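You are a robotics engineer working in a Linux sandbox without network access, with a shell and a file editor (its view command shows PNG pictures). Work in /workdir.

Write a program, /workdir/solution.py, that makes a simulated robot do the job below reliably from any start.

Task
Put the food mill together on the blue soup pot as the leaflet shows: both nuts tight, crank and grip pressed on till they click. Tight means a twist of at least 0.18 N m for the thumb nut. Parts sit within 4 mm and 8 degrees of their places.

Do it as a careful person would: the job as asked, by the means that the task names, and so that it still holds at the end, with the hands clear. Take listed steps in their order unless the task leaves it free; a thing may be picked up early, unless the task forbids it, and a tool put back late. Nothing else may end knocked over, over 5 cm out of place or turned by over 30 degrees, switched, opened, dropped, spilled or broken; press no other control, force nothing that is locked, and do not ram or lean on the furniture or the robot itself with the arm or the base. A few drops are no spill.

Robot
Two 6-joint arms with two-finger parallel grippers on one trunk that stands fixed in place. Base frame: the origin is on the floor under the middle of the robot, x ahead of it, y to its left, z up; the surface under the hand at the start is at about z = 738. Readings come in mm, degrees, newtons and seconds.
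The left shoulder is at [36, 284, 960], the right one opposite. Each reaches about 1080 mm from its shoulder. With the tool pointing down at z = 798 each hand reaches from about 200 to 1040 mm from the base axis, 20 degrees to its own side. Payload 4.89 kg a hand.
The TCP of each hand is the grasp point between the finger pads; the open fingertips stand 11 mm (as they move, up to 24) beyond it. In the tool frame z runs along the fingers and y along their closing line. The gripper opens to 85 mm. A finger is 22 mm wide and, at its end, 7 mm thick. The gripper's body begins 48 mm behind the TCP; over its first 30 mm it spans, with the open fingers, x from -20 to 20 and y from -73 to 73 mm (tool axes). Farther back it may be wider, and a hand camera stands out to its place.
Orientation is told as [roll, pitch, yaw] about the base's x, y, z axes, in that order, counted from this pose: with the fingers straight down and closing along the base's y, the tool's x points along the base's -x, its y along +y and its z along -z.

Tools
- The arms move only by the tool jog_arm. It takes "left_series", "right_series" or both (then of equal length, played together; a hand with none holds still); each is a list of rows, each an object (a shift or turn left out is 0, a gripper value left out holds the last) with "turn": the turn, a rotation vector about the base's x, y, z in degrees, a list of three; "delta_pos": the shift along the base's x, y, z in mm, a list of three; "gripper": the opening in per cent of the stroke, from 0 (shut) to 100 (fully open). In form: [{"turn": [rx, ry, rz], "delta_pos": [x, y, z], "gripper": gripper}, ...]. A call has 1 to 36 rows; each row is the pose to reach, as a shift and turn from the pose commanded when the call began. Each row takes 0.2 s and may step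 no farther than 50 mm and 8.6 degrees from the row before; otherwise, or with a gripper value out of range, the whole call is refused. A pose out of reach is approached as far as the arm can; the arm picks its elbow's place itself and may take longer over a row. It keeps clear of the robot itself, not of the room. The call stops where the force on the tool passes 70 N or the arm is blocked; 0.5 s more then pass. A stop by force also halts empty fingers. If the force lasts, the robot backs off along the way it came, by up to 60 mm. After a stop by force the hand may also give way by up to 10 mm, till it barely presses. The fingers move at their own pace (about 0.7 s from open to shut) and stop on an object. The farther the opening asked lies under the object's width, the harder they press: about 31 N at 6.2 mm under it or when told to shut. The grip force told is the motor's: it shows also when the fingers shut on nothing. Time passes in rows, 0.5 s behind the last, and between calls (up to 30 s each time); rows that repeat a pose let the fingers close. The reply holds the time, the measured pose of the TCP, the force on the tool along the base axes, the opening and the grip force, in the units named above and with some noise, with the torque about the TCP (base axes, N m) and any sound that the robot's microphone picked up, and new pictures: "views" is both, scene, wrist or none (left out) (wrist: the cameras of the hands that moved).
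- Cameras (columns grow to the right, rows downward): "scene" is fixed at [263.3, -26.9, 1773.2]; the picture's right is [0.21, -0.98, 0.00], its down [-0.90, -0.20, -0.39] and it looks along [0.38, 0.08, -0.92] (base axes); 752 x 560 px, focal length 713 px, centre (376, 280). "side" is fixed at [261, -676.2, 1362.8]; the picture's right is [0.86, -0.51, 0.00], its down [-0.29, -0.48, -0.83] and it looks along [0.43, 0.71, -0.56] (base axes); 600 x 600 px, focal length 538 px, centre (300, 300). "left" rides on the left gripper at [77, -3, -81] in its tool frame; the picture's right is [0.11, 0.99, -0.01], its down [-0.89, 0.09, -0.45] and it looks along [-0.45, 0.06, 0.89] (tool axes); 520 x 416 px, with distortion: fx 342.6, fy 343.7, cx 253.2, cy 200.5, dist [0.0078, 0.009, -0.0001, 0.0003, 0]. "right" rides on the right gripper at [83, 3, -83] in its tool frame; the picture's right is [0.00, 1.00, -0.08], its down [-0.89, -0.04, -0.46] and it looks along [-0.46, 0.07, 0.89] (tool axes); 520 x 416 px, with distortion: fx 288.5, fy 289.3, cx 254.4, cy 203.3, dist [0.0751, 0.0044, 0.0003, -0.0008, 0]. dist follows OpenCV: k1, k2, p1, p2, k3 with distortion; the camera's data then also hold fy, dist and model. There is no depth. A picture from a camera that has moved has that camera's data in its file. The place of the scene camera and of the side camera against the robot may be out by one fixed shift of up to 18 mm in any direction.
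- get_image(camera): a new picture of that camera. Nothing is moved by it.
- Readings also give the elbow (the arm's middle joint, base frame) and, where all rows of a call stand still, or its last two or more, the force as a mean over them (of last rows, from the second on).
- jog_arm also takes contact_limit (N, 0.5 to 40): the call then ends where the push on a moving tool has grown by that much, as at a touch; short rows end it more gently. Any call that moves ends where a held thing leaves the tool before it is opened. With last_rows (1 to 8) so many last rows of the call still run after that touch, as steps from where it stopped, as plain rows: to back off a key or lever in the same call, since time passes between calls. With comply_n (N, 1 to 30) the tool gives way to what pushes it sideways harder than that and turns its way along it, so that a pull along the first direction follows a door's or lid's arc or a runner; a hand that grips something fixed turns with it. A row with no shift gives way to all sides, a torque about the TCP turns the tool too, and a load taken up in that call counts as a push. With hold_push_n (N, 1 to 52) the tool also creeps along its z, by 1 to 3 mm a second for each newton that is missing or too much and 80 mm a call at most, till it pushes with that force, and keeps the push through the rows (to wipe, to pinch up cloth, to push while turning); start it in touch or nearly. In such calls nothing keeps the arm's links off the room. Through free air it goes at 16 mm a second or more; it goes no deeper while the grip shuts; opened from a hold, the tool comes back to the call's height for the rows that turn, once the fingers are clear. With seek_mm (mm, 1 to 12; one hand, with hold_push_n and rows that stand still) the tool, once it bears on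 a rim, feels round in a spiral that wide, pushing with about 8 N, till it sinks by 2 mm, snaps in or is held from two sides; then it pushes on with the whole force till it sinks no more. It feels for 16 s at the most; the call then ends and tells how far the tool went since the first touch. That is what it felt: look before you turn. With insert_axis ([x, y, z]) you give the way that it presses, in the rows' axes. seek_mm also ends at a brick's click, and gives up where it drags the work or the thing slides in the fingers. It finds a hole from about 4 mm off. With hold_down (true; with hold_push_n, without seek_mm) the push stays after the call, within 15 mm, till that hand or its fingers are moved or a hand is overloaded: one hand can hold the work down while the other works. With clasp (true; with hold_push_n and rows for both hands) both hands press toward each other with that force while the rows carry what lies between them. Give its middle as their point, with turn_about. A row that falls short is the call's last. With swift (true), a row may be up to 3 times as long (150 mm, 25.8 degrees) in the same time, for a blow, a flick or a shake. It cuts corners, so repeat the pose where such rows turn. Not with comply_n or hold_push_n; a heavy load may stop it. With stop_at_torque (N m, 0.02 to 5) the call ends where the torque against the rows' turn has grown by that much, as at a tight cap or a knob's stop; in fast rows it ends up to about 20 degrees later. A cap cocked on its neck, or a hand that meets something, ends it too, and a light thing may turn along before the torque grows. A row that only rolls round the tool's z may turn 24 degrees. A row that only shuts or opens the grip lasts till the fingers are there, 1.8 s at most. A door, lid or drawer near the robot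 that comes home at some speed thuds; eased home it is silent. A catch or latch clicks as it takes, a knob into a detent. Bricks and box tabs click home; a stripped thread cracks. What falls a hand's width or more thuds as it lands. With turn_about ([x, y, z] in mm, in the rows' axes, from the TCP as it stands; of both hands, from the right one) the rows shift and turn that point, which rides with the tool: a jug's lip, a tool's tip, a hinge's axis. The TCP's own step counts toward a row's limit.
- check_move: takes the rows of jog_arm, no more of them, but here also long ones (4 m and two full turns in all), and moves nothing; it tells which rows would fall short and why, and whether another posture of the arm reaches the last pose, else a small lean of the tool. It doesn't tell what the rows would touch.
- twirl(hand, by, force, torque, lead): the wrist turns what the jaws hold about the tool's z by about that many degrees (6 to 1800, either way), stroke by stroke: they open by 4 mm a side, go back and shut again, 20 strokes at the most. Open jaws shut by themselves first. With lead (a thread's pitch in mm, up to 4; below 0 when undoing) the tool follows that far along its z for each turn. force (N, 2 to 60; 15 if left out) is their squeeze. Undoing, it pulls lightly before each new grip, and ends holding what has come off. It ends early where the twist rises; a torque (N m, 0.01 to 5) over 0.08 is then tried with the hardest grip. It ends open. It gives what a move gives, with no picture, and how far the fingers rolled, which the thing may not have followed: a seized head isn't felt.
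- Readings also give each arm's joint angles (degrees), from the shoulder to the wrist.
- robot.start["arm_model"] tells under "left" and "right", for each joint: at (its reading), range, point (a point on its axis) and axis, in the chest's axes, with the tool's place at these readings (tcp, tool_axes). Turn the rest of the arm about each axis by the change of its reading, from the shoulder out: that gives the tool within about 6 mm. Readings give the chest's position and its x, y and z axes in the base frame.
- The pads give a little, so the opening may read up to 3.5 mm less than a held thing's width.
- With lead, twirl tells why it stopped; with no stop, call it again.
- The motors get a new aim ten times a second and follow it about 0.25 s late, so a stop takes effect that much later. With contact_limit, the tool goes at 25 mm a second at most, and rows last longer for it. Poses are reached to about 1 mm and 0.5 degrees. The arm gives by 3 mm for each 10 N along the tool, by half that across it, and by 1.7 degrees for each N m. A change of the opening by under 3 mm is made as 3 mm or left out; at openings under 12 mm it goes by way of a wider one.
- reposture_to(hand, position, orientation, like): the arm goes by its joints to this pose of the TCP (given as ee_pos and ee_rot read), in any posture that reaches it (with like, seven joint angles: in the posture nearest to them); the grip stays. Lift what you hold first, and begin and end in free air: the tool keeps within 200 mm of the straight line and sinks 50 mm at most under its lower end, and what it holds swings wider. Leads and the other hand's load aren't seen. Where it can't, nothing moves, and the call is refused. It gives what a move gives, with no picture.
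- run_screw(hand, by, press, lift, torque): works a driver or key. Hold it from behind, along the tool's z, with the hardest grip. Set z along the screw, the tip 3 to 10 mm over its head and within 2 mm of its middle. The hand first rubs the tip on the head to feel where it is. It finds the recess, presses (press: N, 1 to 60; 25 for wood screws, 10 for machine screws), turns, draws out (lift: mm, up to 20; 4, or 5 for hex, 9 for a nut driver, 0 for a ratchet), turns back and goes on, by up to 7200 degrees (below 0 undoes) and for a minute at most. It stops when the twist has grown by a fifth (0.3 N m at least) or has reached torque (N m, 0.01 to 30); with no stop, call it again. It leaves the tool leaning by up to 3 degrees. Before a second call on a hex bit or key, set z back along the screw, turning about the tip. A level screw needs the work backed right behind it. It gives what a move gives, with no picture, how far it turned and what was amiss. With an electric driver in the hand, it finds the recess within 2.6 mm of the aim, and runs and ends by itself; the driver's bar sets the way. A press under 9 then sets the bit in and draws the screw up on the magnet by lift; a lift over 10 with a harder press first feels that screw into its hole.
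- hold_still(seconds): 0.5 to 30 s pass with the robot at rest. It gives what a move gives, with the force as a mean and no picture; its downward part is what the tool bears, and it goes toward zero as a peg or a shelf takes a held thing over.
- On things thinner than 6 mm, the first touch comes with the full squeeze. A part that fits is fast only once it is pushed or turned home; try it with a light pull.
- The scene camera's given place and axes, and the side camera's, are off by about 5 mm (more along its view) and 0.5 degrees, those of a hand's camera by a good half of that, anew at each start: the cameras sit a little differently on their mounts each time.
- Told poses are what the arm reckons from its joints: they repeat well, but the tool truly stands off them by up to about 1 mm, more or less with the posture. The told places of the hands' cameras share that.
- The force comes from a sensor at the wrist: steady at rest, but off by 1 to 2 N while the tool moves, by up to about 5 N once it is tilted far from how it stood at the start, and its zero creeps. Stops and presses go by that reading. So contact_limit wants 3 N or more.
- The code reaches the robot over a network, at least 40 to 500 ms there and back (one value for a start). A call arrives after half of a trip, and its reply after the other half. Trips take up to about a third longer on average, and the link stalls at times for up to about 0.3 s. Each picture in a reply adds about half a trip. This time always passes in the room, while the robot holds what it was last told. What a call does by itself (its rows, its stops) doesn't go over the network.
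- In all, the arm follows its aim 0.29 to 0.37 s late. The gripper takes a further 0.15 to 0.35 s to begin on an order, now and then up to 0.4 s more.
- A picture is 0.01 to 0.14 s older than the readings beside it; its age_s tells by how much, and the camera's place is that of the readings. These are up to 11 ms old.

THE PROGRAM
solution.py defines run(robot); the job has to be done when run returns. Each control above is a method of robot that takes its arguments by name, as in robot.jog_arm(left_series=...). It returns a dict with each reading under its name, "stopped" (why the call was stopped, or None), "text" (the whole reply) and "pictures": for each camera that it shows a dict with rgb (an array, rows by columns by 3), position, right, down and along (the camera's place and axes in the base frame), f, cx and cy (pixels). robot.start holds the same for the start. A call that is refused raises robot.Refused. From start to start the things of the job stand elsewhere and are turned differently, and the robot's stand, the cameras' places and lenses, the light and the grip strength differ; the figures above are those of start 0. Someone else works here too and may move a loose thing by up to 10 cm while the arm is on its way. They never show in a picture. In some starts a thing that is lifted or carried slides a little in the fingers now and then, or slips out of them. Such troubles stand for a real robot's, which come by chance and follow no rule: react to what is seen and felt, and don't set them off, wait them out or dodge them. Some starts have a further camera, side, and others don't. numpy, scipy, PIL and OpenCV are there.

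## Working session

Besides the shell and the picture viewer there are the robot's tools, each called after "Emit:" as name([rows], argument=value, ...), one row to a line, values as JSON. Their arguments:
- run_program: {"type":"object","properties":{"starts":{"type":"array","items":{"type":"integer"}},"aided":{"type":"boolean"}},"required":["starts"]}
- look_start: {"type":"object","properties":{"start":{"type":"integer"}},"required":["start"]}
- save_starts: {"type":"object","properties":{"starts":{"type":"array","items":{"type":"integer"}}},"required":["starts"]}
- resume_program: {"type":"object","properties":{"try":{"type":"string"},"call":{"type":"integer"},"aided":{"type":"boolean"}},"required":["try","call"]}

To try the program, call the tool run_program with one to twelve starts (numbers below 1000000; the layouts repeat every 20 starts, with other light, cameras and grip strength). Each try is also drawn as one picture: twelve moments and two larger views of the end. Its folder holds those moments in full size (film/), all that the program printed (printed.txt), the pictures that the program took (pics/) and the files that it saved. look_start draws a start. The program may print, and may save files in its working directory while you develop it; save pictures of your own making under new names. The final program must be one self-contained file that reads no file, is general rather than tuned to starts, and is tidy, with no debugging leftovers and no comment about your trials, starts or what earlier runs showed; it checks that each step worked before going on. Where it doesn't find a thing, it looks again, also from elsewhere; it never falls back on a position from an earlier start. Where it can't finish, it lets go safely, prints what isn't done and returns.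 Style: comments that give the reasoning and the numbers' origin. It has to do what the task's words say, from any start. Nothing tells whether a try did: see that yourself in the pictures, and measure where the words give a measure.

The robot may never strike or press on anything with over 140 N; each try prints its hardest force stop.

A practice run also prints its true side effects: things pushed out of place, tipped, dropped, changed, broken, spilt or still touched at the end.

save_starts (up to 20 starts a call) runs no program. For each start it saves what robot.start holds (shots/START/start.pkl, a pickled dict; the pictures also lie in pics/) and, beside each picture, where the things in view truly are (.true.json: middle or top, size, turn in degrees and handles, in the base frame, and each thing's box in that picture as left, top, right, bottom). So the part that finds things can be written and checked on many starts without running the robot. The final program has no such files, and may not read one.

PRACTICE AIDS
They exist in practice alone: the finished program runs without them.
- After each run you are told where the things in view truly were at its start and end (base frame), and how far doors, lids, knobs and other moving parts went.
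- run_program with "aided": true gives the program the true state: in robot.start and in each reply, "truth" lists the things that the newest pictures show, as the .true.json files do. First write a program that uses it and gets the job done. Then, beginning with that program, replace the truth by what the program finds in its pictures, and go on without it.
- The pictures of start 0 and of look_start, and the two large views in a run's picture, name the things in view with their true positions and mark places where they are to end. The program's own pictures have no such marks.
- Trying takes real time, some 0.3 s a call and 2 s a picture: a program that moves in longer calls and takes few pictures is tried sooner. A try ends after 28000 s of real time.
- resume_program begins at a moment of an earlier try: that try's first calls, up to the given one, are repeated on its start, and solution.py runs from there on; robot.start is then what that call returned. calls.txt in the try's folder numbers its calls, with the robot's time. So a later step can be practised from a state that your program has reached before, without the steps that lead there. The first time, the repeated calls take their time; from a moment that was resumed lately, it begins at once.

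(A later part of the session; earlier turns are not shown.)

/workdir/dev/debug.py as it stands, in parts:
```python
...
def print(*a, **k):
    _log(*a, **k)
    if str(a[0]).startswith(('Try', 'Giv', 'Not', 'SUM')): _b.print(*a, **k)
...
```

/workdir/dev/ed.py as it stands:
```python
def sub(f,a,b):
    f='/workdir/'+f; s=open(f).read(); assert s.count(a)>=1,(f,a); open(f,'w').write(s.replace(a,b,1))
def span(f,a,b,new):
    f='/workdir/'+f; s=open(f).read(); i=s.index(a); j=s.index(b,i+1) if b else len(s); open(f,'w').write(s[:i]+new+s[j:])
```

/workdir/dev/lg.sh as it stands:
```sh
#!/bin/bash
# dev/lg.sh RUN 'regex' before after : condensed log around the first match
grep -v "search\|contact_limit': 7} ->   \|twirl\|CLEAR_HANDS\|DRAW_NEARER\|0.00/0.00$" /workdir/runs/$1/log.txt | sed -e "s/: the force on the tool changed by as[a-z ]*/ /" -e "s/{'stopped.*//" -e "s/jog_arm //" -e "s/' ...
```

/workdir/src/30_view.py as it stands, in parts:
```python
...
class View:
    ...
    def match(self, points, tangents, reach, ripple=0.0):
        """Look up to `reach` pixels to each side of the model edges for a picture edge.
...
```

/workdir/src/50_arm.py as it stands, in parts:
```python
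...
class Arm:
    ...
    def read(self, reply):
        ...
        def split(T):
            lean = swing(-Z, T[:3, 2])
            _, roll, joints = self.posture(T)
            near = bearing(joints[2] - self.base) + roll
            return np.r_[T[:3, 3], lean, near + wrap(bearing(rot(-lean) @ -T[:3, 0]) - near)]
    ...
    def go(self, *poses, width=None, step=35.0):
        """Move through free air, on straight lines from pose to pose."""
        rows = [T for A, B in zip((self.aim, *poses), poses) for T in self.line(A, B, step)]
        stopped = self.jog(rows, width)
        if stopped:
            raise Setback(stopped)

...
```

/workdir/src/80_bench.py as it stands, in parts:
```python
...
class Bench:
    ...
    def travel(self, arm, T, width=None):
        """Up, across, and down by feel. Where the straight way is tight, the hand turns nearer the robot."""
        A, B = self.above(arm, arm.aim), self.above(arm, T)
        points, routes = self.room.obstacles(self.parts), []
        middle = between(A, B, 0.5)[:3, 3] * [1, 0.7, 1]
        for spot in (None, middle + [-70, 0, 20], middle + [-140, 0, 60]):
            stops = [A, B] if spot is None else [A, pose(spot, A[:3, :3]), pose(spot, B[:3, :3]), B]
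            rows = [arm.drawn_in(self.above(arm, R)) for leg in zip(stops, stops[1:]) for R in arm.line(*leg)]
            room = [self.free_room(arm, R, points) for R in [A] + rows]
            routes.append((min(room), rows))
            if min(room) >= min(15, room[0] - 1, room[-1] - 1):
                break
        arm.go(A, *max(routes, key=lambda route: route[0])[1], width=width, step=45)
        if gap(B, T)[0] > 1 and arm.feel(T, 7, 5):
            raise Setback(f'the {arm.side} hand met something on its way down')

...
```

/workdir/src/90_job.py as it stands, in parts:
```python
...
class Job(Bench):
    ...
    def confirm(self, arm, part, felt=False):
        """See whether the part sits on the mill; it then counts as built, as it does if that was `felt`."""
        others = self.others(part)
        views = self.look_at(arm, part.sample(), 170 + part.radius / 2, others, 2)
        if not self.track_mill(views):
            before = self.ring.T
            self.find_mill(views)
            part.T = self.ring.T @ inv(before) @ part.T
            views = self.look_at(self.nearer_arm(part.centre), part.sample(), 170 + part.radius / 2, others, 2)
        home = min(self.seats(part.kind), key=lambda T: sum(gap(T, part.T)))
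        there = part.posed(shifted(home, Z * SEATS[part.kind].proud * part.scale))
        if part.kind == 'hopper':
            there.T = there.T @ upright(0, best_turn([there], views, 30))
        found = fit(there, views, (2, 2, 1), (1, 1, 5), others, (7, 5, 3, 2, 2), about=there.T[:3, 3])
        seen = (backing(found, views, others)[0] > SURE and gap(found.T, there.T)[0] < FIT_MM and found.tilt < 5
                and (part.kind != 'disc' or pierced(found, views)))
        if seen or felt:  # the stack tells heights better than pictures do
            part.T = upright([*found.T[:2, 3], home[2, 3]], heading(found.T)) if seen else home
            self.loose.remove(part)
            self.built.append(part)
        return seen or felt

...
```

```bash
cd /workdir && cat > /tmp/e.py <<'EOF'
exec(open('/workdir/dev/ed.py').read())
sub('src/90_job.py','''        if part.kind == 'hopper':
            there.T = there.T @''','''        if part.kind in ('hopper', 'crank'):
            there.T = there.T @''')
EOF
python3 /tmp/e.py; cat > dev/drops.py <<'EOF'
import glob,re,numpy as np
for f in sorted(glob.glob('/workdir/runs/0[12][1-9]*/log.txt')+glob.glob('/workdir/runs/03*/log.txt')):
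    if '024_' in f or '025_' in f: continue
    L=open(f).read().splitlines(); out=[]
    for i,l in enumerate(L):
        m=re.match(r'Trying again: the (\w+) has slipped',l)
        if not m: continue
        k=m.group(1); j=max(j for j in range(i) if L[j].startswith('TAKE'))
        vec=lambda s:np.array(s.split('[')[1].split(']')[0].replace(',',' ').split(),float)
        p0=vec(L[j]); P=[vec(x.split(' pos ')[1]) for x in L[j:i] if ' pos ' in x]; low=min(p[2] for p in P); g=min(P,key=lambda p:p[2])
        n=next((x for x in L[i:] if x.startswith('TAKE') and k in x),None)
        out.append('%s hand %.0f/%.0f -> %s'%(k,np.hypot(*(P[-1]-g)[:2]),P[-1][2]-low,n and '%.0f t%s'%(np.hypot(*(vec(n)-p0)[:2]),n.split(' t')[-1].split('.')[0])))
    if out: print(f.split('/')[-2].replace('_start','/'),'; '.join(out))
EOF
python3 dev/drops.py
```

```text
015/11 nut hand 0/24 -> 0 t0
015/19 paddle hand 26/134 -> 8 t7; paddle hand 0/25 -> 7 t9
015/7 hopper hand 34/118 -> 11 t0; spring hand 218/142 -> 142 t81
017/13 disc hand 79/126 -> 55 t0; paddle hand 56/137 -> 56 t12; spring hand 113/151 -> 133 t90; bar hand 1/24 -> 22 t0; nut hand 1/24 -> 161 t3; nut hand 136/124 -> 71 t1; crank hand 0/25 -> None
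017/14 disc hand 0/25 -> 173 t9; paddle hand 30/130 -> 13 t9; spring hand 53/135 -> 173 t90; bar hand 1/25 -> 100 t0; nut hand 25/135 -> 158 t0; nut hand 102/139 -> 143 t0; crank hand 0/26 -> None
017/15 disc hand 0/25 -> 86 t1; paddle hand 144/142 -> 169 t0; spring hand 198/133 -> None
017/16 disc hand 1/25 -> None; paddle hand 152/140 -> 102 t0; spring hand 165/108 -> 90 t90; bar hand 113/142 -> 55 t0; nut hand 58/133 -> 69 t0; nut hand 0/25 -> 74 t0; crank hand 183/157 -> 150 t0; grip hand 84/130 -> None
021/105 paddle hand 0/25 -> 1 t0; nut hand 1/25 -> 8 t0
021/114 bar hand 0/25 -> 7 t0
022/130 nut hand 179/145 -> 112 t0
026/160 nut hand 57/143 -> 102 t36; nut hand 129/132 -> 160 t138; crank hand 1/28 -> 8 t16
026/163 hopper hand 81/120 -> 110 t0; paddle hand 224/131 -> 191 t0
026/164 nut hand 87/135 -> 538 t3
026/165 nut hand 103/149 -> 56 t0
026/168 paddle hand 0/26 -> 0 t0; paddle hand 0/25 -> 1 t0; nut hand 1/26 -> 0 t0
026/170 nut hand 339/146 -> 279 t0
028/176 bar hand 0/25 -> 1 t4; bar hand 0/25 -> 0 t4
028/183 nut hand 124/136 -> 71 t0; nut hand 127/144 -> 104 t180
```

```bash
cd /workdir && cat > /tmp/e.py <<'EOF'
exec(open('/workdir/dev/ed.py').read())
sub('src/80_bench.py','''        arm.go(A, *max(routes, key=lambda route: route[0])[1], width=width, step=45)
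''','''        step = 25 if arm.held else 45  # a load that slips out at speed would be thrown
        arm.go(A, *max(routes, key=lambda route: route[0])[1], width=width, step=step)
''')
EOF
python3 /tmp/e.py; python3 build.py dev/debug.py
```

```text
2104 lines
```

Emit:
run_program(starts=[173,175,177,178,180,182,184,185,186,187], aided=true)

```text
start 173: the program ran to its end; ended at 1866 s after 625 calls; force stops 0; side effects: none; picture: runs/029_start173/film.png
truly, at the start (base frame, mm): blue soup pot middle [643.0, -82.0, 781.0], turned 147.0 degrees; mill hopper middle [808.0, 274.0, 792.0], turned -2.0 degrees; sieve disc middle [819.0, -258.0, 764.0], turned -150.0 degrees; mill paddle middle [885.0, -445.0, 791.0], turned -165.0 degrees; mill spring middle [656.0, 310.0, 767.0], turned 61.0 degrees; bridge bar middle [709.0, -346.0, 758.0], turned 68.0 degrees; thumb nut middle [582.0, -346.0, 761.0], turned -136.0 degrees; thumb nut middle [672.0, -325.0, 761.0], turned -76.0 degrees; mill crank middle [581.0, -255.0, 763.0], turned -131.0 degrees; red crank grip middle [621.0, 211.0, 766.0], turned 106.0 degrees; cherry board middle [722.0, -332.0, 749.0], turned -102.0 degrees; beech board middle [760.0, 237.0, 749.0], turned -92.0 degrees
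truly, at the end (base frame, mm): blue soup pot middle [643.0, -82.0, 781.0], turned 147.0 degrees; mill hopper middle [658.0, -56.0, 828.0], turned 146.0 degrees; sieve disc middle [641.0, -82.0, 803.0], turned -146.0 degrees; mill paddle middle [641.0, -82.0, 838.0], turned 144.0 degrees; mill spring middle [640.0, -81.0, 834.0], turned 30.0 degrees; bridge bar middle [641.0, -81.0, 854.0], turned 146.0 degrees; thumb nut middle [716.0, -133.0, 866.0], turned -146.0 degrees; thumb nut middle [565.0, -31.0, 866.0], turned -104.0 degrees; mill crank middle [619.0, -67.0, 881.0], turned 146.0 degrees; red crank grip middle [595.0, -50.0, 897.0], turned -22.0 degrees
Trying again: the bar has slipped out of the fingers.
Trying again: the grip does not go onto its seat.
Trying again: the crank does not stay along the bar.
SUM done 9 calls 625 pics 160 cpu 117

start 175: the program ran to its end; ended at 1465 s after 486 calls; force stops 0; side effects: none; picture: runs/029_start175/film.png
truly, at the start (base frame, mm): blue soup pot middle [738.0, 12.0, 778.0], turned -156.0 degrees; mill hopper middle [767.0, 266.0, 789.0], turned 86.0 degrees; sieve disc middle [844.0, -206.0, 761.0], turned -64.0 degrees; mill paddle middle [820.0, -382.0, 793.0], turned -28.0 degrees; mill spring middle [622.0, 311.0, 764.0], turned 162.0 degrees; bridge bar middle [638.0, -208.0, 756.0], turned -177.0 degrees; thumb nut middle [598.0, -285.0, 758.0], turned -166.0 degrees; thumb nut middle [583.0, -428.0, 748.0], turned 53.0 degrees; mill crank middle [646.0, -326.0, 763.0], turned -24.0 degrees; red crank grip middle [619.0, 177.0, 764.0], turned 34.0 degrees; cherry board middle [740.0, -258.0, 746.0], turned -96.0 degrees; beech board middle [741.0, 284.0, 746.0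], turned -90.0 degrees
truly, at the end (base frame, mm): blue soup pot middle [739.0, 13.0, 778.0], turned -156.0 degrees; mill hopper middle [751.0, -17.0, 824.0], turned 24.0 degrees; sieve disc middle [738.0, 11.0, 799.0], turned -52.0 degrees; mill paddle middle [738.0, 11.0, 834.0], turned 23.0 degrees; mill spring middle [738.0, 11.0, 830.0], turned 155.0 degrees; bridge bar middle [739.0, 12.0, 849.0], turned -156.0 degrees; thumb nut middle [656.0, -25.0, 862.0], turned 57.0 degrees; thumb nut middle [820.0, 49.0, 862.0], turned -89.0 degrees; mill crank middle [762.0, 22.0, 876.0], turned 24.0 degrees; red crank grip middle [788.0, 33.0, 893.0], turned 86.0 degrees
SUM done 9 calls 486 pics 123 cpu 78

start 177: the program ran to its end; ended at 1394 s after 488 calls; force stops 0; side effects: none; picture: runs/029_start177/film.png
truly, at the start (base frame, mm): blue soup pot middle [743.0, 15.0, 767.0], turned -86.0 degrees; mill hopper middle [778.0, 266.0, 779.0], turned -30.0 degrees; sieve disc middle [846.0, -144.0, 752.0], turned 67.0 degrees; mill paddle middle [909.0, -262.0, 783.0], turned -12.0 degrees; mill spring middle [602.0, 380.0, 744.0], turned 7.0 degrees; bridge bar middle [756.0, -239.0, 747.0], turned 90.0 degrees; thumb nut middle [895.0, -401.0, 738.0], turned 132.0 degrees; thumb nut middle [705.0, -401.0, 738.0], turned -135.0 degrees; mill crank middle [675.0, -192.0, 754.0], turned -103.0 degrees; red crank grip middle [554.0, 300.0, 744.0], turned -26.0 degrees; cherry board middle [764.0, -241.0, 736.0], turned -85.0 degrees; beech board middle [763.0, 286.0, 736.0], turned -92.0 degrees
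truly, at the end (base frame, mm): blue soup pot middle [744.0, 16.0, 767.0], turned -85.0 degrees; mill hopper middle [713.0, 12.0, 812.0], turned -85.0 degrees; sieve disc middle [744.0, 15.0, 788.0], turned 78.0 degrees; mill paddle middle [744.0, 15.0, 821.0], turned 98.0 degrees; mill spring middle [743.0, 15.0, 818.0], turned -69.0 degrees; bridge bar middle [744.0, 14.0, 837.0], turned 94.0 degrees; thumb nut middle [751.0, -72.0, 848.0], turned 148.0 degrees; thumb nut middle [736.0, 102.0, 848.0], turned -54.0 degrees; mill crank middle [747.0, -10.0, 863.0], turned -83.0 degrees; red crank grip middle [751.0, -38.0, 879.0], turned 8.0 degrees
SUM done 9 calls 488 pics 126 cpu 84

start 178: the program ran to its end; ended at 1461 s after 510 calls; force stops 0; side effects: none; picture: runs/029_start178/film.png
truly, at the start (base frame, mm): blue soup pot middle [683.0, -100.0, 776.0], turned 9.0 degrees; mill hopper middle [675.0, 189.0, 787.0], turned 120.0 degrees; sieve disc middle [618.0, -256.0, 759.0], turned 2.0 degrees; mill paddle middle [783.0, -479.0, 785.0], turned -4.0 degrees; mill spring middle [654.0, 312.0, 762.0], turned 41.0 degrees; bridge bar middle [494.0, -342.0, 753.0], turned 151.0 degrees; thumb nut middle [702.0, -363.0, 756.0], turned 111.0 degrees; thumb nut middle [564.0, -486.0, 746.0], turned 74.0 degrees; mill crank middle [501.0, -486.0, 751.0], turned -78.0 degrees; red crank grip middle [519.0, 196.0, 762.0], turned -46.0 degrees; cherry board middle [634.0, -324.0, 744.0], turned -96.0 degrees; beech board middle [643.0, 199.0, 744.0], turned -90.0 degrees
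truly, at the end (base frame, mm): blue soup pot middle [684.0, -100.0, 776.0], turned 9.0 degrees; mill hopper middle [679.0, -72.0, 822.0], turned -171.0 degrees; sieve disc middle [684.0, -103.0, 797.0], turned 5.0 degrees; mill paddle middle [685.0, -102.0, 831.0], turned 10.0 degrees; mill spring middle [684.0, -102.0, 828.0], turned 16.0 degrees; bridge bar middle [684.0, -102.0, 847.0], turned -171.0 degrees; thumb nut middle [773.0, -89.0, 859.0], turned 84.0 degrees; thumb nut middle [595.0, -116.0, 859.0], turned 69.0 degrees; mill crank middle [659.0, -107.0, 874.0], turned -171.0 degrees; red crank grip middle [631.0, -111.0, 890.0], turned 40.0 degrees
SUM done 9 calls 510 pics 134 cpu 105

start 180: the program ran to its end; ended at 1438 s after 513 calls; force stops 0; side effects: none; picture: runs/029_start180/film.png
truly, at the start (base frame, mm): blue soup pot middle [696.0, 70.0, 773.0], turned -76.0 degrees; mill hopper middle [782.0, 299.0, 784.0], turned -59.0 degrees; sieve disc middle [761.0, -155.0, 758.0], turned 48.0 degrees; mill paddle middle [817.0, -295.0, 788.0], turned -127.0 degrees; mill spring middle [604.0, 324.0, 761.0], turned 63.0 degrees; bridge bar middle [648.0, -174.0, 753.0], turned 99.0 degrees; thumb nut middle [681.0, -345.0, 747.0], turned 98.0 degrees; thumb nut middle [726.0, -263.0, 755.0], turned -77.0 degrees; mill crank middle [549.0, -176.0, 760.0], turned 7.0 degrees; red crank grip middle [662.0, 420.0, 761.0], turned 169.0 degrees; cherry board middle [688.0, -208.0, 743.0], turned -94.0 degrees; beech board middle [737.0, 300.0, 743.0], turned -103.0 degrees
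truly, at the end (base frame, mm): blue soup pot middle [696.0, 70.0, 773.0], turned -75.0 degrees; mill hopper middle [667.0, 61.0, 817.0], turned -74.0 degrees; sieve disc middle [696.0, 70.0, 793.0], turned 76.0 degrees; mill paddle middle [696.0, 70.0, 826.0], turned -69.0 degrees; mill spring middle [696.0, 70.0, 823.0], turned 64.0 degrees; bridge bar middle [696.0, 69.0, 841.0], turned 106.0 degrees; thumb nut middle [718.0, -13.0, 852.0], turned -40.0 degrees; thumb nut middle [672.0, 152.0, 852.0], turned -2.0 degrees; mill crank middle [704.0, 46.0, 866.0], turned -71.0 degrees; red crank grip middle [712.0, 20.0, 881.0], turned 156.0 degrees
Trying again: the hopper has slipped out of the fingers.
SUM done 9 calls 513 pics 132 cpu 81

start 182: the program ran to its end; ended at 1494 s after 503 calls; force stops 0; side effects: none; picture: runs/029_start182/film.png
truly, at the start (base frame, mm): blue soup pot middle [687.0, 89.0, 788.0], turned -167.0 degrees; mill hopper middle [673.0, 458.0, 799.0], turned 35.0 degrees; sieve disc middle [711.0, -64.0, 769.0], turned -137.0 degrees; mill paddle middle [792.0, -234.0, 803.0], turned -176.0 degrees; mill spring middle [505.0, 342.0, 773.0], turned 115.0 degrees; bridge bar middle [614.0, -150.0, 764.0], turned -83.0 degrees; thumb nut middle [517.0, -84.0, 766.0], turned 41.0 degrees; thumb nut middle [497.0, -136.0, 766.0], turned 98.0 degrees; mill crank middle [529.0, -326.0, 762.0], turned 155.0 degrees; red crank grip middle [762.0, 281.0, 772.0], turned 164.0 degrees; beech board middle [637.0, 366.0, 754.0], turned -81.0 degrees; cherry board middle [644.0, -143.0, 754.0], turned -86.0 degrees; food mill leaflet middle [921.0, 96.0, 873.0], turned -89.0 degrees
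truly, at the end (base frame, mm): blue soup pot middle [687.0, 89.0, 788.0], turned -167.0 degrees; mill hopper middle [679.0, 122.0, 837.0], turned -167.0 degrees; sieve disc middle [687.0, 90.0, 810.0], turned -115.0 degrees; mill paddle middle [688.0, 90.0, 847.0], turned -164.0 degrees; mill spring middle [687.0, 89.0, 844.0], turned 94.0 degrees; bridge bar middle [686.0, 90.0, 864.0], turned -167.0 degrees; thumb nut middle [779.0, 111.0, 877.0], turned -22.0 degrees; thumb nut middle [594.0, 69.0, 877.0], turned -24.0 degrees; mill crank middle [660.0, 83.0, 892.0], turned -166.0 degrees; red crank grip middle [631.0, 76.0, 909.0], turned 173.0 degrees
Trying again: the disc has been moved.
SUM done 9 calls 503 pics 131 cpu 92

start 184: the program ran to its end; ended at 1678 s after 584 calls; force stops 0; side effects: none; picture: runs/029_start184/film.png
truly, at the start (base frame, mm): blue soup pot middle [638.0, -14.0, 769.0], turned -143.0 degrees; mill hopper middle [683.0, -286.0, 780.0], turned 11.0 degrees; sieve disc middle [787.0, 289.0, 753.0], turned 75.0 degrees; mill paddle middle [778.0, 123.0, 784.0], turned 2.0 degrees; mill spring middle [575.0, -315.0, 756.0], turned -39.0 degrees; bridge bar middle [712.0, 252.0, 748.0], turned 92.0 degrees; thumb nut middle [648.0, 229.0, 750.0], turned 61.0 degrees; thumb nut middle [520.0, -295.0, 740.0], turned 153.0 degrees; mill crank middle [647.0, 297.0, 755.0], turned 50.0 degrees; red crank grip middle [544.0, 172.0, 745.0], turned 126.0 degrees; beech board middle [688.0, -335.0, 738.0], turned -85.0 degrees; cherry board middle [719.0, 232.0, 738.0], turned -90.0 degrees
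truly, at the end (base frame, mm): blue soup pot middle [638.0, -13.0, 769.0], turned -143.0 degrees; mill hopper middle [656.0, -38.0, 813.0], turned 36.0 degrees; sieve disc middle [639.0, -14.0, 789.0], turned 53.0 degrees; mill paddle middle [638.0, -14.0, 823.0], turned 36.0 degrees; mill spring middle [638.0, -14.0, 820.0], turned -34.0 degrees; bridge bar middle [638.0, -14.0, 838.0], turned -143.0 degrees; thumb nut middle [709.0, 39.0, 850.0], turned -97.0 degrees; thumb nut middle [568.0, -65.0, 850.0], turned 10.0 degrees; mill crank middle [659.0, 1.0, 864.0], turned 36.0 degrees; red crank grip middle [681.0, 17.0, 880.0], turned 157.0 degrees
Trying again: the paddle has slipped out of the fingers.
Trying again: the nut has slipped out of the fingers.
SUM done 9 calls 584 pics 147 cpu 100

start 185: the program ran to its end; ended at 1467 s after 501 calls; force stops 0; side effects: none; picture: runs/029_start185/film.png
truly, at the start (base frame, mm): blue soup pot middle [547.0, 139.0, 770.0], turned -99.0 degrees; mill hopper middle [605.0, 429.0, 780.0], turned -109.0 degrees; sieve disc middle [666.0, -22.0, 753.0], turned -53.0 degrees; mill paddle middle [748.0, -175.0, 784.0], turned -33.0 degrees; mill spring middle [469.0, 314.0, 756.0], turned -26.0 degrees; bridge bar middle [502.0, -265.0, 746.0], turned -87.0 degrees; thumb nut middle [492.0, -37.0, 750.0], turned 4.0 degrees; thumb nut middle [548.0, -269.0, 740.0], turned 94.0 degrees; mill crank middle [633.0, -283.0, 745.0], turned -177.0 degrees; red crank grip middle [479.0, 365.0, 755.0], turned -81.0 degrees; beech board middle [593.0, 385.0, 738.0], turned -88.0 degrees; cherry board middle [618.0, -111.0, 738.0], turned -81.0 degrees
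truly, at the end (base frame, mm): blue soup pot middle [547.0, 139.0, 770.0], turned -99.0 degrees; mill hopper middle [516.0, 143.0, 816.0], turned -98.0 degrees; sieve disc middle [547.0, 139.0, 791.0], turned -45.0 degrees; mill paddle middle [547.0, 139.0, 826.0], turned 86.0 degrees; mill spring middle [548.0, 139.0, 822.0], turned -104.0 degrees; bridge bar middle [547.0, 138.0, 841.0], turned 82.0 degrees; thumb nut middle [560.0, 227.0, 853.0], turned -49.0 degrees; thumb nut middle [534.0, 50.0, 853.0], turned -59.0 degrees; mill crank middle [545.0, 113.0, 868.0], turned -95.0 degrees; red crank grip middle [542.0, 84.0, 884.0], turned 140.0 degrees; beech board middle [593.0, 385.0, 738.0], turned -88.0 degrees
SUM done 9 calls 501 pics 132 cpu 94

start 186: the program ran to its end; ended at 827 s after 416 calls; force stops 0; side effects: none; picture: runs/029_start186/film.png
truly, at the start (base frame, mm): blue soup pot middle [612.0, 69.0, 770.0], turned -178.0 degrees; mill hopper middle [794.0, -165.0, 782.0], turned 177.0 degrees; sieve disc middle [808.0, 378.0, 754.0], turned -106.0 degrees; mill paddle middle [595.0, 491.0, 786.0], turned 106.0 degrees; mill spring middle [594.0, -148.0, 757.0], turned 174.0 degrees; bridge bar middle [709.0, 478.0, 748.0], turned -129.0 degrees; thumb nut middle [694.0, 347.0, 751.0], turned 39.0 degrees; thumb nut middle [686.0, -331.0, 751.0], turned -3.0 degrees; mill crank middle [611.0, -272.0, 756.0], turned 15.0 degrees; red crank grip middle [513.0, 355.0, 746.0], turned -65.0 degrees; beech board middle [718.0, -228.0, 738.0], turned -103.0 degrees; cherry board middle [693.0, 374.0, 738.0], turned 89.0 degrees
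truly, at the end (base frame, mm): blue soup pot middle [612.0, 69.0, 770.0], turned -178.0 degrees; mill hopper middle [611.0, 99.0, 817.0], turned -178.0 degrees; sieve disc middle [807.0, 376.0, 754.0], turned -103.0 degrees; mill paddle middle [595.0, 491.0, 786.0], turned 106.0 degrees; mill spring middle [594.0, -148.0, 757.0], turned 174.0 degrees; bridge bar middle [709.0, 478.0, 748.0], turned -129.0 degrees; thumb nut middle [694.0, 347.0, 751.0], turned 39.0 degrees; thumb nut middle [686.0, -331.0, 751.0], turned -3.0 degrees; mill crank middle [611.0, -272.0, 756.0], turned 15.0 degrees; red crank grip middle [513.0, 355.0, 746.0], turned -65.0 degrees
Trying again: the disc does not go onto its seat.
Trying again: the disc does not go onto its seat.
Trying again: the disc does not go onto its seat.
Trying again: the disc does not go onto its seat.
Trying again: the disc does not go onto its seat.
Giving up: the disc does not go onto its seat. Not done: disc, paddle, spring, bar, nut, nut, crank, grip, setting the mill and the crank true.
SUM done 1 calls 416 pics 139 cpu 75

start 187: the program ran to its end; ended at 1467 s after 518 calls; force stops 0; side effects: none; picture: runs/029_start187/film.png
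truly, at the start (base frame, mm): blue soup pot middle [699.0, 33.0, 781.0], turned -17.0 degrees; mill hopper middle [777.0, 315.0, 792.0], turned -82.0 degrees; sieve disc middle [783.0, -224.0, 763.0], turned 87.0 degrees; mill paddle middle [787.0, -378.0, 796.0], turned -45.0 degrees; mill spring middle [659.0, 409.0, 766.0], turned 118.0 degrees; bridge bar middle [686.0, -247.0, 757.0], turned -54.0 degrees; thumb nut middle [568.0, -202.0, 760.0], turned -4.0 degrees; thumb nut middle [544.0, -391.0, 750.0], turned -118.0 degrees; mill crank middle [604.0, -323.0, 765.0], turned -168.0 degrees; red crank grip middle [633.0, 275.0, 766.0], turned 162.0 degrees; cherry board middle [707.0, -263.0, 747.0], turned -96.0 degrees; beech board middle [758.0, 291.0, 747.0], turned -95.0 degrees
truly, at the end (base frame, mm): blue soup pot middle [699.0, 32.0, 781.0], turned -16.0 degrees; mill hopper middle [710.0, 63.0, 828.0], turned 164.0 degrees; sieve disc middle [702.0, 32.0, 802.0], turned 111.0 degrees; mill paddle middle [702.0, 32.0, 838.0], turned -17.0 degrees; mill spring middle [701.0, 32.0, 835.0], turned 86.0 degrees; bridge bar middle [701.0, 32.0, 855.0], turned -16.0 degrees; thumb nut middle [611.0, 58.0, 867.0], turned -83.0 degrees; thumb nut middle [790.0, 6.0, 867.0], turned -169.0 degrees; mill crank middle [676.0, 41.0, 882.0], turned 161.0 degrees; red crank grip middle [648.0, 51.0, 899.0], turned 168.0 degrees
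Trying again: the paddle has slipped out of the fingers.
SUM done 9 calls 518 pics 137 cpu 85
```

```bash
cd /workdir && bash dev/lg.sh 029_start186 'TAKE.*disc' 8 34; echo ......; bash dev/lg.sh 029_start173 'TAKE.*grip' 3 125 | grep -v "refit\|{10}\|{5}\|{20}"
```

```text
 refit #80 pot [612.3 68.9] 2.2 d [-0.3 1. ] -0.1 0.95/0.09
 confirm 0.76/1.91 hopper[612.6 67.3 779.2] y-177.8 t0.1
 built True hopper[612.6 67.3 777.5] y-177.8 t0.0
The hopper is on.
PLACE #80 t=0 cpu=44 disc
LOCATE #80 t=0 cpu=44 disc[807. 377.7 746.5] y-8.4 t0.1
 inspect disc[807.9 377.5 745.7] y-17.8 t0.1 0.83
 plan left cost 4 lean 0
TAKE #88 t=0 cpu=45 left disc[807.9 377.5 745.7] y-17.8 t0.1
 follow #91 disc True d [ 0.3 -0.1 -0. ] [-0. -0. -0.] 0.80/0.88
 #92 {5} -> pos [808.0, 377.2, 774.6] F [-0.5, 0.1, 0.3] w 25.9 
 #94 {12} -> pos [807.8, 377.0, 800.5] F [-0.7, 0.3, -1.4] w 14.0 
 held #95 disc shift [-0.4 -0.4 0. ] turn [-1.5 0.9 0.2] sup 0.80/0.68
INSERT #95 t=0 cpu=46 left
 held #97 disc shift [-0. -0. -0.] turn [ 0.2 -0.2 0. ] sup 0.74/0.69
 held #99 disc shift [-0. -0. -0.] turn [ 0.1 -0.2 -0. ] sup 0.77/0.69
 refit #99 hopper [613.2 68. ] -177.8 d [0.5 0.7] 0.0 0.64/1.07
 held #103 disc shift [ 0. -0. 0.] turn [ 0. 0.4 -0. ] sup 0.76/0.69
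 refit #103 hopper [612.7 67.6] -177.4 d [-0.5 -0.4] 0.4 0.39/0.29
 held #105 disc shift [-0. -0. -0.] turn [ 0.2 -0.2 -0. ] sup 0.74/0.69
 held #107 disc shift [-0. 0. -0.] turn [-0. -0.3 -0. ] sup 0.76/0.69
 refit #107 hopper [613.2 68. ] -177.8 d [0. 0.] 0.0 0.63/1.08
 held #111 disc shift [0. 0. 0.] turn [-0.2 0.1 -0. ] sup 0.75/0.68
 refit #111 hopper [612.4 67.6] -177.5 d [-0.8 -0.4] 0.3 0.38/0.29
 held #113 disc shift [ 0. -0. -0.] turn [ 0.2 0.1 -0. ] sup 0.76/0.69
 held #115 disc shift [ 0. -0. -0.] turn [0.1 0.1 0. ] sup 0.76/0.69
 refit #115 hopper [612.8 67.9] -177.8 d [-0.4 -0.2] -0.0 0.67/1.06
 held #119 disc shift [ 0. -0. -0.] turn [0. 0. 0.] sup 0.73/0.69
 refit #119 hopper [612.4 67.6] -177.6 d [-0.4 -0.2] 0.2 0.39/0.30
 held #121 disc shift [-0. -0. -0.] turn [ 0.1 -0.2 0. ] sup 0.77/0.69
 held #123 disc shift [-0. 0. -0.] turn [ 0. -0.1 0. ] sup 0.77/0.69
 refit #123 hopper [613. 68.1] -178.0 d [0.2 0.2] -0.2 0.64/1.10
 held #127 disc shift [0. 0. 0.] turn [-0. 0.4 -0. ] sup 0.75/0.69
 refit #127 hopper [612.6 67.7] -177.6 d [-0.4 -0.4] 0.4 0.38/0.29
Trying again: the disc does not go onto its seat.
PUT_DOWN #127 t=0 cpu=49 left
 #130 {3.5} -> stopped in row 15 (left hand) [807.9, 378.5, 775.8] F [-0.5, 0.6, 0.2] w 14.0 
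 #132 {10} -> pos [807.4, 377.8, 795.9] F [-1.1, 0.8, -0.5] w 22.3 
LOOK_AT_MILL #134 t=280 cpu=49
 refit #136 hopper [612.9 67.2] -177.8 d [-0.2 -0.8] 0.2 0.72/1.00
PLACE #136 t=0 cpu=49 disc
LOCATE #136 t=0 cpu=49 disc[808.6 378.1 745.7] y-17.7 t0.2
 inspect disc[807.6 377.2 745.2] y-19.0 t0.1 0.80
......
LOCATE #424 t=1358 cpu=94 grip[602.7 221. 763.6] y-73.3 t70.5
 inspect grip[603.7 220.1 760.8] y-76.3 t74.5 0.91
 plan left cost 22 lean 10
TAKE #433 t=0 cpu=97 left grip[603.7 220.1 760.8] y-76.3 t74.5
 follow #436 grip True d [ 0.1 0.1 -0. ] [0. 0. 0.] 0.98/1.00
 #439 {12} -> pos [642.1, 200.3, 800.7] F [2.1, -1.0, -1.1] w 27.6 
 held #440 grip shift [-0.2 -0.1 -0.1] turn [ 0.1 0.6 -0. ] sup 0.94/0.72
INSERT #440 t=0 cpu=97 left
 held #442 grip shift [ 0. -0. -0.] turn [ 0. 0. -0.] sup 0.90/0.71
 held #444 grip shift [-0. 0. -0.] turn [-0. -0. 0.] sup 0.80/0.72
 follow #444 crank True d [0.5 0.7 0. ] [0. 0. 1.1] 0.61/1.00 0.58/1.00
 held #448 grip shift [ 0. 0. -0.] turn [-0. 0. 0.] sup 0.81/0.71
 follow #448 crank True d [0. 0. 0.] [0. 0. 0.] 0.67/0.28
 #450 {4} -> stopped in row 6 (left hand) [600.1, -45.4, 938.2] F [-0.6, 0.7, -0.3] w 27.6 
 #451 {'hold_push_n': 6, 'seek_mm': 3, 'insert_axis': [0, 0, -1]} -> stopped in row 4 (left hand): it sank and bears again, or is held from pos [600.0
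 held #454 grip shift [-0. -0. -0.] turn [ 0. -0. -0.] sup 0.50/0.71
 held #456 grip shift [-0. 0. -0.] turn [-0. 0. 0.] sup 0.48/0.72
 follow #456 crank True d [0.1 1. 0. ] [0. 0. 0.7] 0.43/1.00 0.78/1.00
 held #460 grip shift [-0.2 -0. -1.3] turn [ 0. 0. -0.] sup 0.62/0.71
 follow #460 crank True d [0. 0. 0.] [0. 0. 0.] 0.72/0.32
 #462 {4} -> stopped in row 5 (left hand) [598.9, -44.8, 938.7] F [-1.2, 0.8, -0.3] w 27.6 
 #463 {'hold_push_n': 6, 'seek_mm': 3, 'insert_axis': [0, 0, -1]} -> stopped in row 4 (left hand): it sank and bears again, or is held from pos [600.4
 held #466 grip shift [ 0. -0. 0.] turn [ 0. 0. -0.] sup 0.50/0.71
 held #468 grip shift [-0. 0. -0.] turn [-0. 0. -0.] sup 0.39/0.71
 follow #468 crank True d [-0.1 0.6 0. ] [0. 0. 0.1] 0.41/1.00 0.80/1.00
 held #472 grip shift [-0. -0. -0.] turn [ 0. -0. -0.] sup 0.60/0.71
 follow #472 crank True d [0. 0. 0.] [0. 0. 0.] 0.60/0.29
 #474 {4} -> stopped in row 5 (left hand) [599.5, -42.4, 939.0] F [-1.2, 1.0, 0.2] w 27.6 
 #475 {'hold_push_n': 6, 'seek_mm': 3, 'insert_axis': [0, 0, -1]} -> stopped in row 4 (left hand): it sank and bears again, or is held from pos [601.2
 held #478 grip shift [-0. -0. -0.] turn [ 0. -0. -0.] sup 0.51/0.71
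 held #480 grip shift [0. 0. 0.] turn [-0. -0. 0.] sup 0.43/0.71
 follow #480 crank True d [ 0.6 -0.4 0. ] [ 0. 0. -0.4] 0.46/1.00 0.79/1.00
 held #484 grip shift [0. 0. 0.] turn [-0. 0. 0.] sup 0.57/0.72
 follow #484 crank True d [0. 0. 0.] [0. 0. 0.] 0.56/0.29
 #486 {4} -> stopped in row 5 (left hand) [599.4, -39.9, 939.2] F [-1.0, 1.3, -0.8] w 27.6 
 #487 {'hold_push_n': 6, 'seek_mm': 3, 'insert_axis': [0, 0, -1]} -> pos [599.7, -41.2, 937.6] F [-2.8, 3.2, 5.4] w 27.2 {'the left tool went since th
Trying again: the grip does not go onto its seat.
PUT_DOWN #488 t=1535 cpu=101 left
 #491 {3.5} -> stopped in row 15 (left hand) [641.1, 200.2, 776.6] F [2.1, -1.1, 0.2] w 27.2 
LOOK_AT_MILL #495 t=1559 cpu=101
PLACE #498 t=0 cpu=102 grip
LOCATE #498 t=0 cpu=102 grip[604.3 219.5 761. ] y-76.0 t74.4
 follow #501 grip False d [0. 0. 0.] [0. 0. 0.] 0.15/1.00
 inspect grip[488.6 239.5 755.2] y-60.4 t82.0 0.90
 plan left cost 30 lean 50
TAKE #507 t=0 cpu=106 left grip[488.6 239.5 755.2] y-60.4 t82.0
 follow #510 grip True d [-0.1 -0.5 -0.2] [ 0. -0. 0.] 0.84/1.00
 #513 {12} -> pos [459.3, 215.2, 797.8] F [-2.2, -0.1, -1.5] w 27.2 
 held #514 grip shift [0. 0.5 0. ] turn [-0. 0. -0.] sup 0.96/0.61
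INSERT #514 t=0 cpu=106 left
 held #516 grip shift [ 0.4 -0. 0.6] turn [ 0. -0. 0.] sup 0.97/0.61
 held #518 grip shift [-0. -0. -0.] turn [-0. -0. -0.] sup 0.87/0.62
 follow #518 crank True d [-1. -1.9 0. ] [ 0. 0. -2.9] 0.86/1.00 0.87/0.99
 held #522 grip shift [-1.4 -0. 1.1] turn [-0. -0. -0.] sup 0.86/0.62
 follow #522 crank True d [0. 0. 0.] [0. 0. 0.] 0.78/0.07
 #524 {4} -> stopped in row 8 (left hand) [613.9, -42.8, 931.5] F [2.0, 0.8, -0.7] w 27.2 
 #525 {'hold_push_n': 6, 'seek_mm': 3, 'insert_axis': [0, 0, -1]} -> stopped in row 4 (left hand): it sank and bears again, or is held from pos [613.2
CONFIRM #529 t=1648 cpu=107 left grip[599.8 -45.9 876.7] y-126.9 t0.9
 confirm 0.91/2.00 grip[601.1 -46.5 878. ] y-126.8 t0.5
 built True grip[601.1 -46.5 875.8] y-126.8 t0.0
PRESS_HOME #533 t=0 cpu=108 grip[601.1 -46.5 875.8] y-126.8 t0.0
 #540 {4} -> stopped in row 8 (right hand) [601.3, -44.6, 941.6] F [0.0, -2.1, 1.7] w 0.0 
 #548 {} -> snap pos [602.2, -42.6, 939.3] F [-4.3, 1.0, 29.8] w 0.0 
The grip is on.
SQUARE_UP #553 t=1698 cpu=108 bar[642.7 -81.7 847.8] y143.6 t0.0
The mill is 3.4 mm and 3.4 degrees off its place on the pot.
NUDGE #557 t=0 cpu=109 bar[642.8 -81.2 847.8] y143.4 t0.0
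 #563 {12} -> pos [678.5, -105.6, 868.8] F [5.0, -3.4, 1.0] w 25.6 
The mill is 1.0 mm and 1.1 degrees off its place on the pot.
SWING_BACK #571 t=0 cpu=110 crank[640.3 -80. 867.6] y140.1 t0.0
 follow #575 crank True d [0.3 0.2 0. ] [0. 0. 1.2] 0.70/0.72 0.84/0.77
The crank is 5.4 degrees off the bar.
NUDGE #575 t=0 cpu=111 crank[641.5 -81.2 867.6] y140.7 t0.0
 #581 {12} -> pos [641.7, -80.9, 894.1] F [0.7, -2.2, 3.2] w 23.2 
 follow #589 crank True d [-0.1 -0.5 0. ] [0. 0. 0.4] 0.59/0.90 0.73/0.68
The crank is 11.4 degrees off the bar.
NUDGE #589 t=0 cpu=113 crank[641.7 -81.9 867.6] y157.5 t0.0
 #595 {12} -> pos [641.6, -82.0, 894.1] F [0.1, -2.8, 0.9] w 23.2 
 follow #603 crank True d [-0.5 0.4 0. ] [0. 0. 0.9] 0.61/0.89 0.75/0.67
The crank is 11.7 degrees off the bar.
Trying again: the crank does not stay along the bar.
LOOK_AT_MILL #603 t=0 cpu=114
SWING_BACK #605 t=0 cpu=115 crank[640.9 -82.3 867.6] y157.9 t0.0
 follow #609 crank True d [-0.2 -0.3 0. ] [ 0. 0. -0.7] 0.75/0.66 0.80/0.77
The crank is 11.4 degrees off the bar.
NUDGE #609 t=0 cpu=115 crank[641. -82.2 867.6] y157.5 t0.0
 #615 {12} -> pos [640.6, -82.2, 893.6] F [-0.2, -2.7, 0.5] w 23.2 
```

```bash
cd /workdir && cat dev/tv.py | cut -c1-250; python3 dev/tv.py 029_start186 97 103 hopper; cp /tmp/v.png /tmp/v1.png; python3 dev/tv.py 029_start173 440 460 crank grip; cp /tmp/v.png /tmp/v2.png; grep -A30 "#615" runs/029_start173/log.txt | grep "crank is\|NUDGE\|12}" | cut -c1-150
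```

```text
"""python3 dev/tv.py RUN FROM TO kinds... : truth and belief per look; draws the views to /tmp/v.png"""
import sys,pickle
exec(open('/workdir/dev/lib.py').read()); np.set_printoptions(precision=1,suppress=True)
def views_of(run):
    d=pickle.load(open('/workdir/runs/%s/views.pkl'%run,'rb')); out=[]
    last=d['views'][-1]['state']['arms']
    for v in d['views']:
        a=v['state']['arms'][v['side']=='right']; l=last[v['side']=='right']
        arm=type('A',(),dict(mount_error=l['mount_error'],white=l['white'],side=v['side']))
        im=cv2.imdecode(v['png'],-1); w=View(im[...,:3].copy(),im[...,3].copy(),v['K'],v['told'],arm)
        w.call,w.truth,w.tool,w.state,w.width=v['call'],v['truth'],v['tool'],v['state'],v['width']
        w.parts=[Part(*p) for p in v['state']['built']+v['state']['loose']]
        w.held=a['held'] and Part(a['held'][0],v['tool']@a['held'][1],a['held'][2])
        out.append(w)
    return out
if __name__=='__main__':
    V=[v for v in views_of(sys.argv[1]) if int(sys.argv[2])<=v.call<=int(sys.argv[3])]; ims=[]
    for v in V:
        if sys.argv[4:]: print(v.call,v.arm.side[0],v.tool[:3,3].round(),*['%s%s y%d t%d'%(kind(t),np.int32(t['centre']),t['yaw'],t['tilt']) for t in v.truth if kind(t) in sys.argv[4:]])
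        im=draw(v,v.parts+([v.held] if v.held else []),1).copy(); cv2.putText(im,str(v.call),(5,20),0,.7,(255,255,0),2); ims.append(im)
    ims=ims[:9]; c=min(3,len(ims)) if len(ims)!=4 else 2; ims+=[ims[0]*0]*(-len(ims)%c)
    cv2.imwrite('/tmp/v.png',np.vstack([np.hstack(ims[i:i+c]) for i in range(0,len(ims),c)])[...,::-1])
97 l [612.  68. 900.] hopper[611  99 817] y-178 t0
99 l [552. -52. 900.] hopper[611  99 817] y-178 t0
103 l [613.  69. 828.] hopper[611  99 817] y-178 t0
440 l [642. 200. 801.] crank[625 -68 881] y143 t0 grip[621 211 790] y106 t75
442 l [658. -49. 954.] crank[625 -68 881] y143 t0 grip[661 -51 928] y130 t1
444 l [ 598. -139.  953.] crank[625 -68 881] y143 t0 grip[ 601 -141  927] y130 t1
448 l [600. -46. 949.] crank[625 -68 881] y143 t0 grip[603 -49 923] y130 t1
454 l [660. -46. 954.] crank[624 -67 881] y141 t0 grip[663 -48 928] y132 t8
456 l [ 601. -136.  953.] crank[624 -67 881] y141 t0 grip[ 604 -138  928] y132 t8
460 l [599. -45. 949.] crank[624 -67 881] y141 t0 grip[602 -47 923] y132 t8
      #615 jog_arm {'contact_limit': 12} ->   pos [640.6, -82.2, 893.6] F [-0.2, -2.7, 0.5] w 23.2 
The crank is 0.4 degrees off the bar.
```

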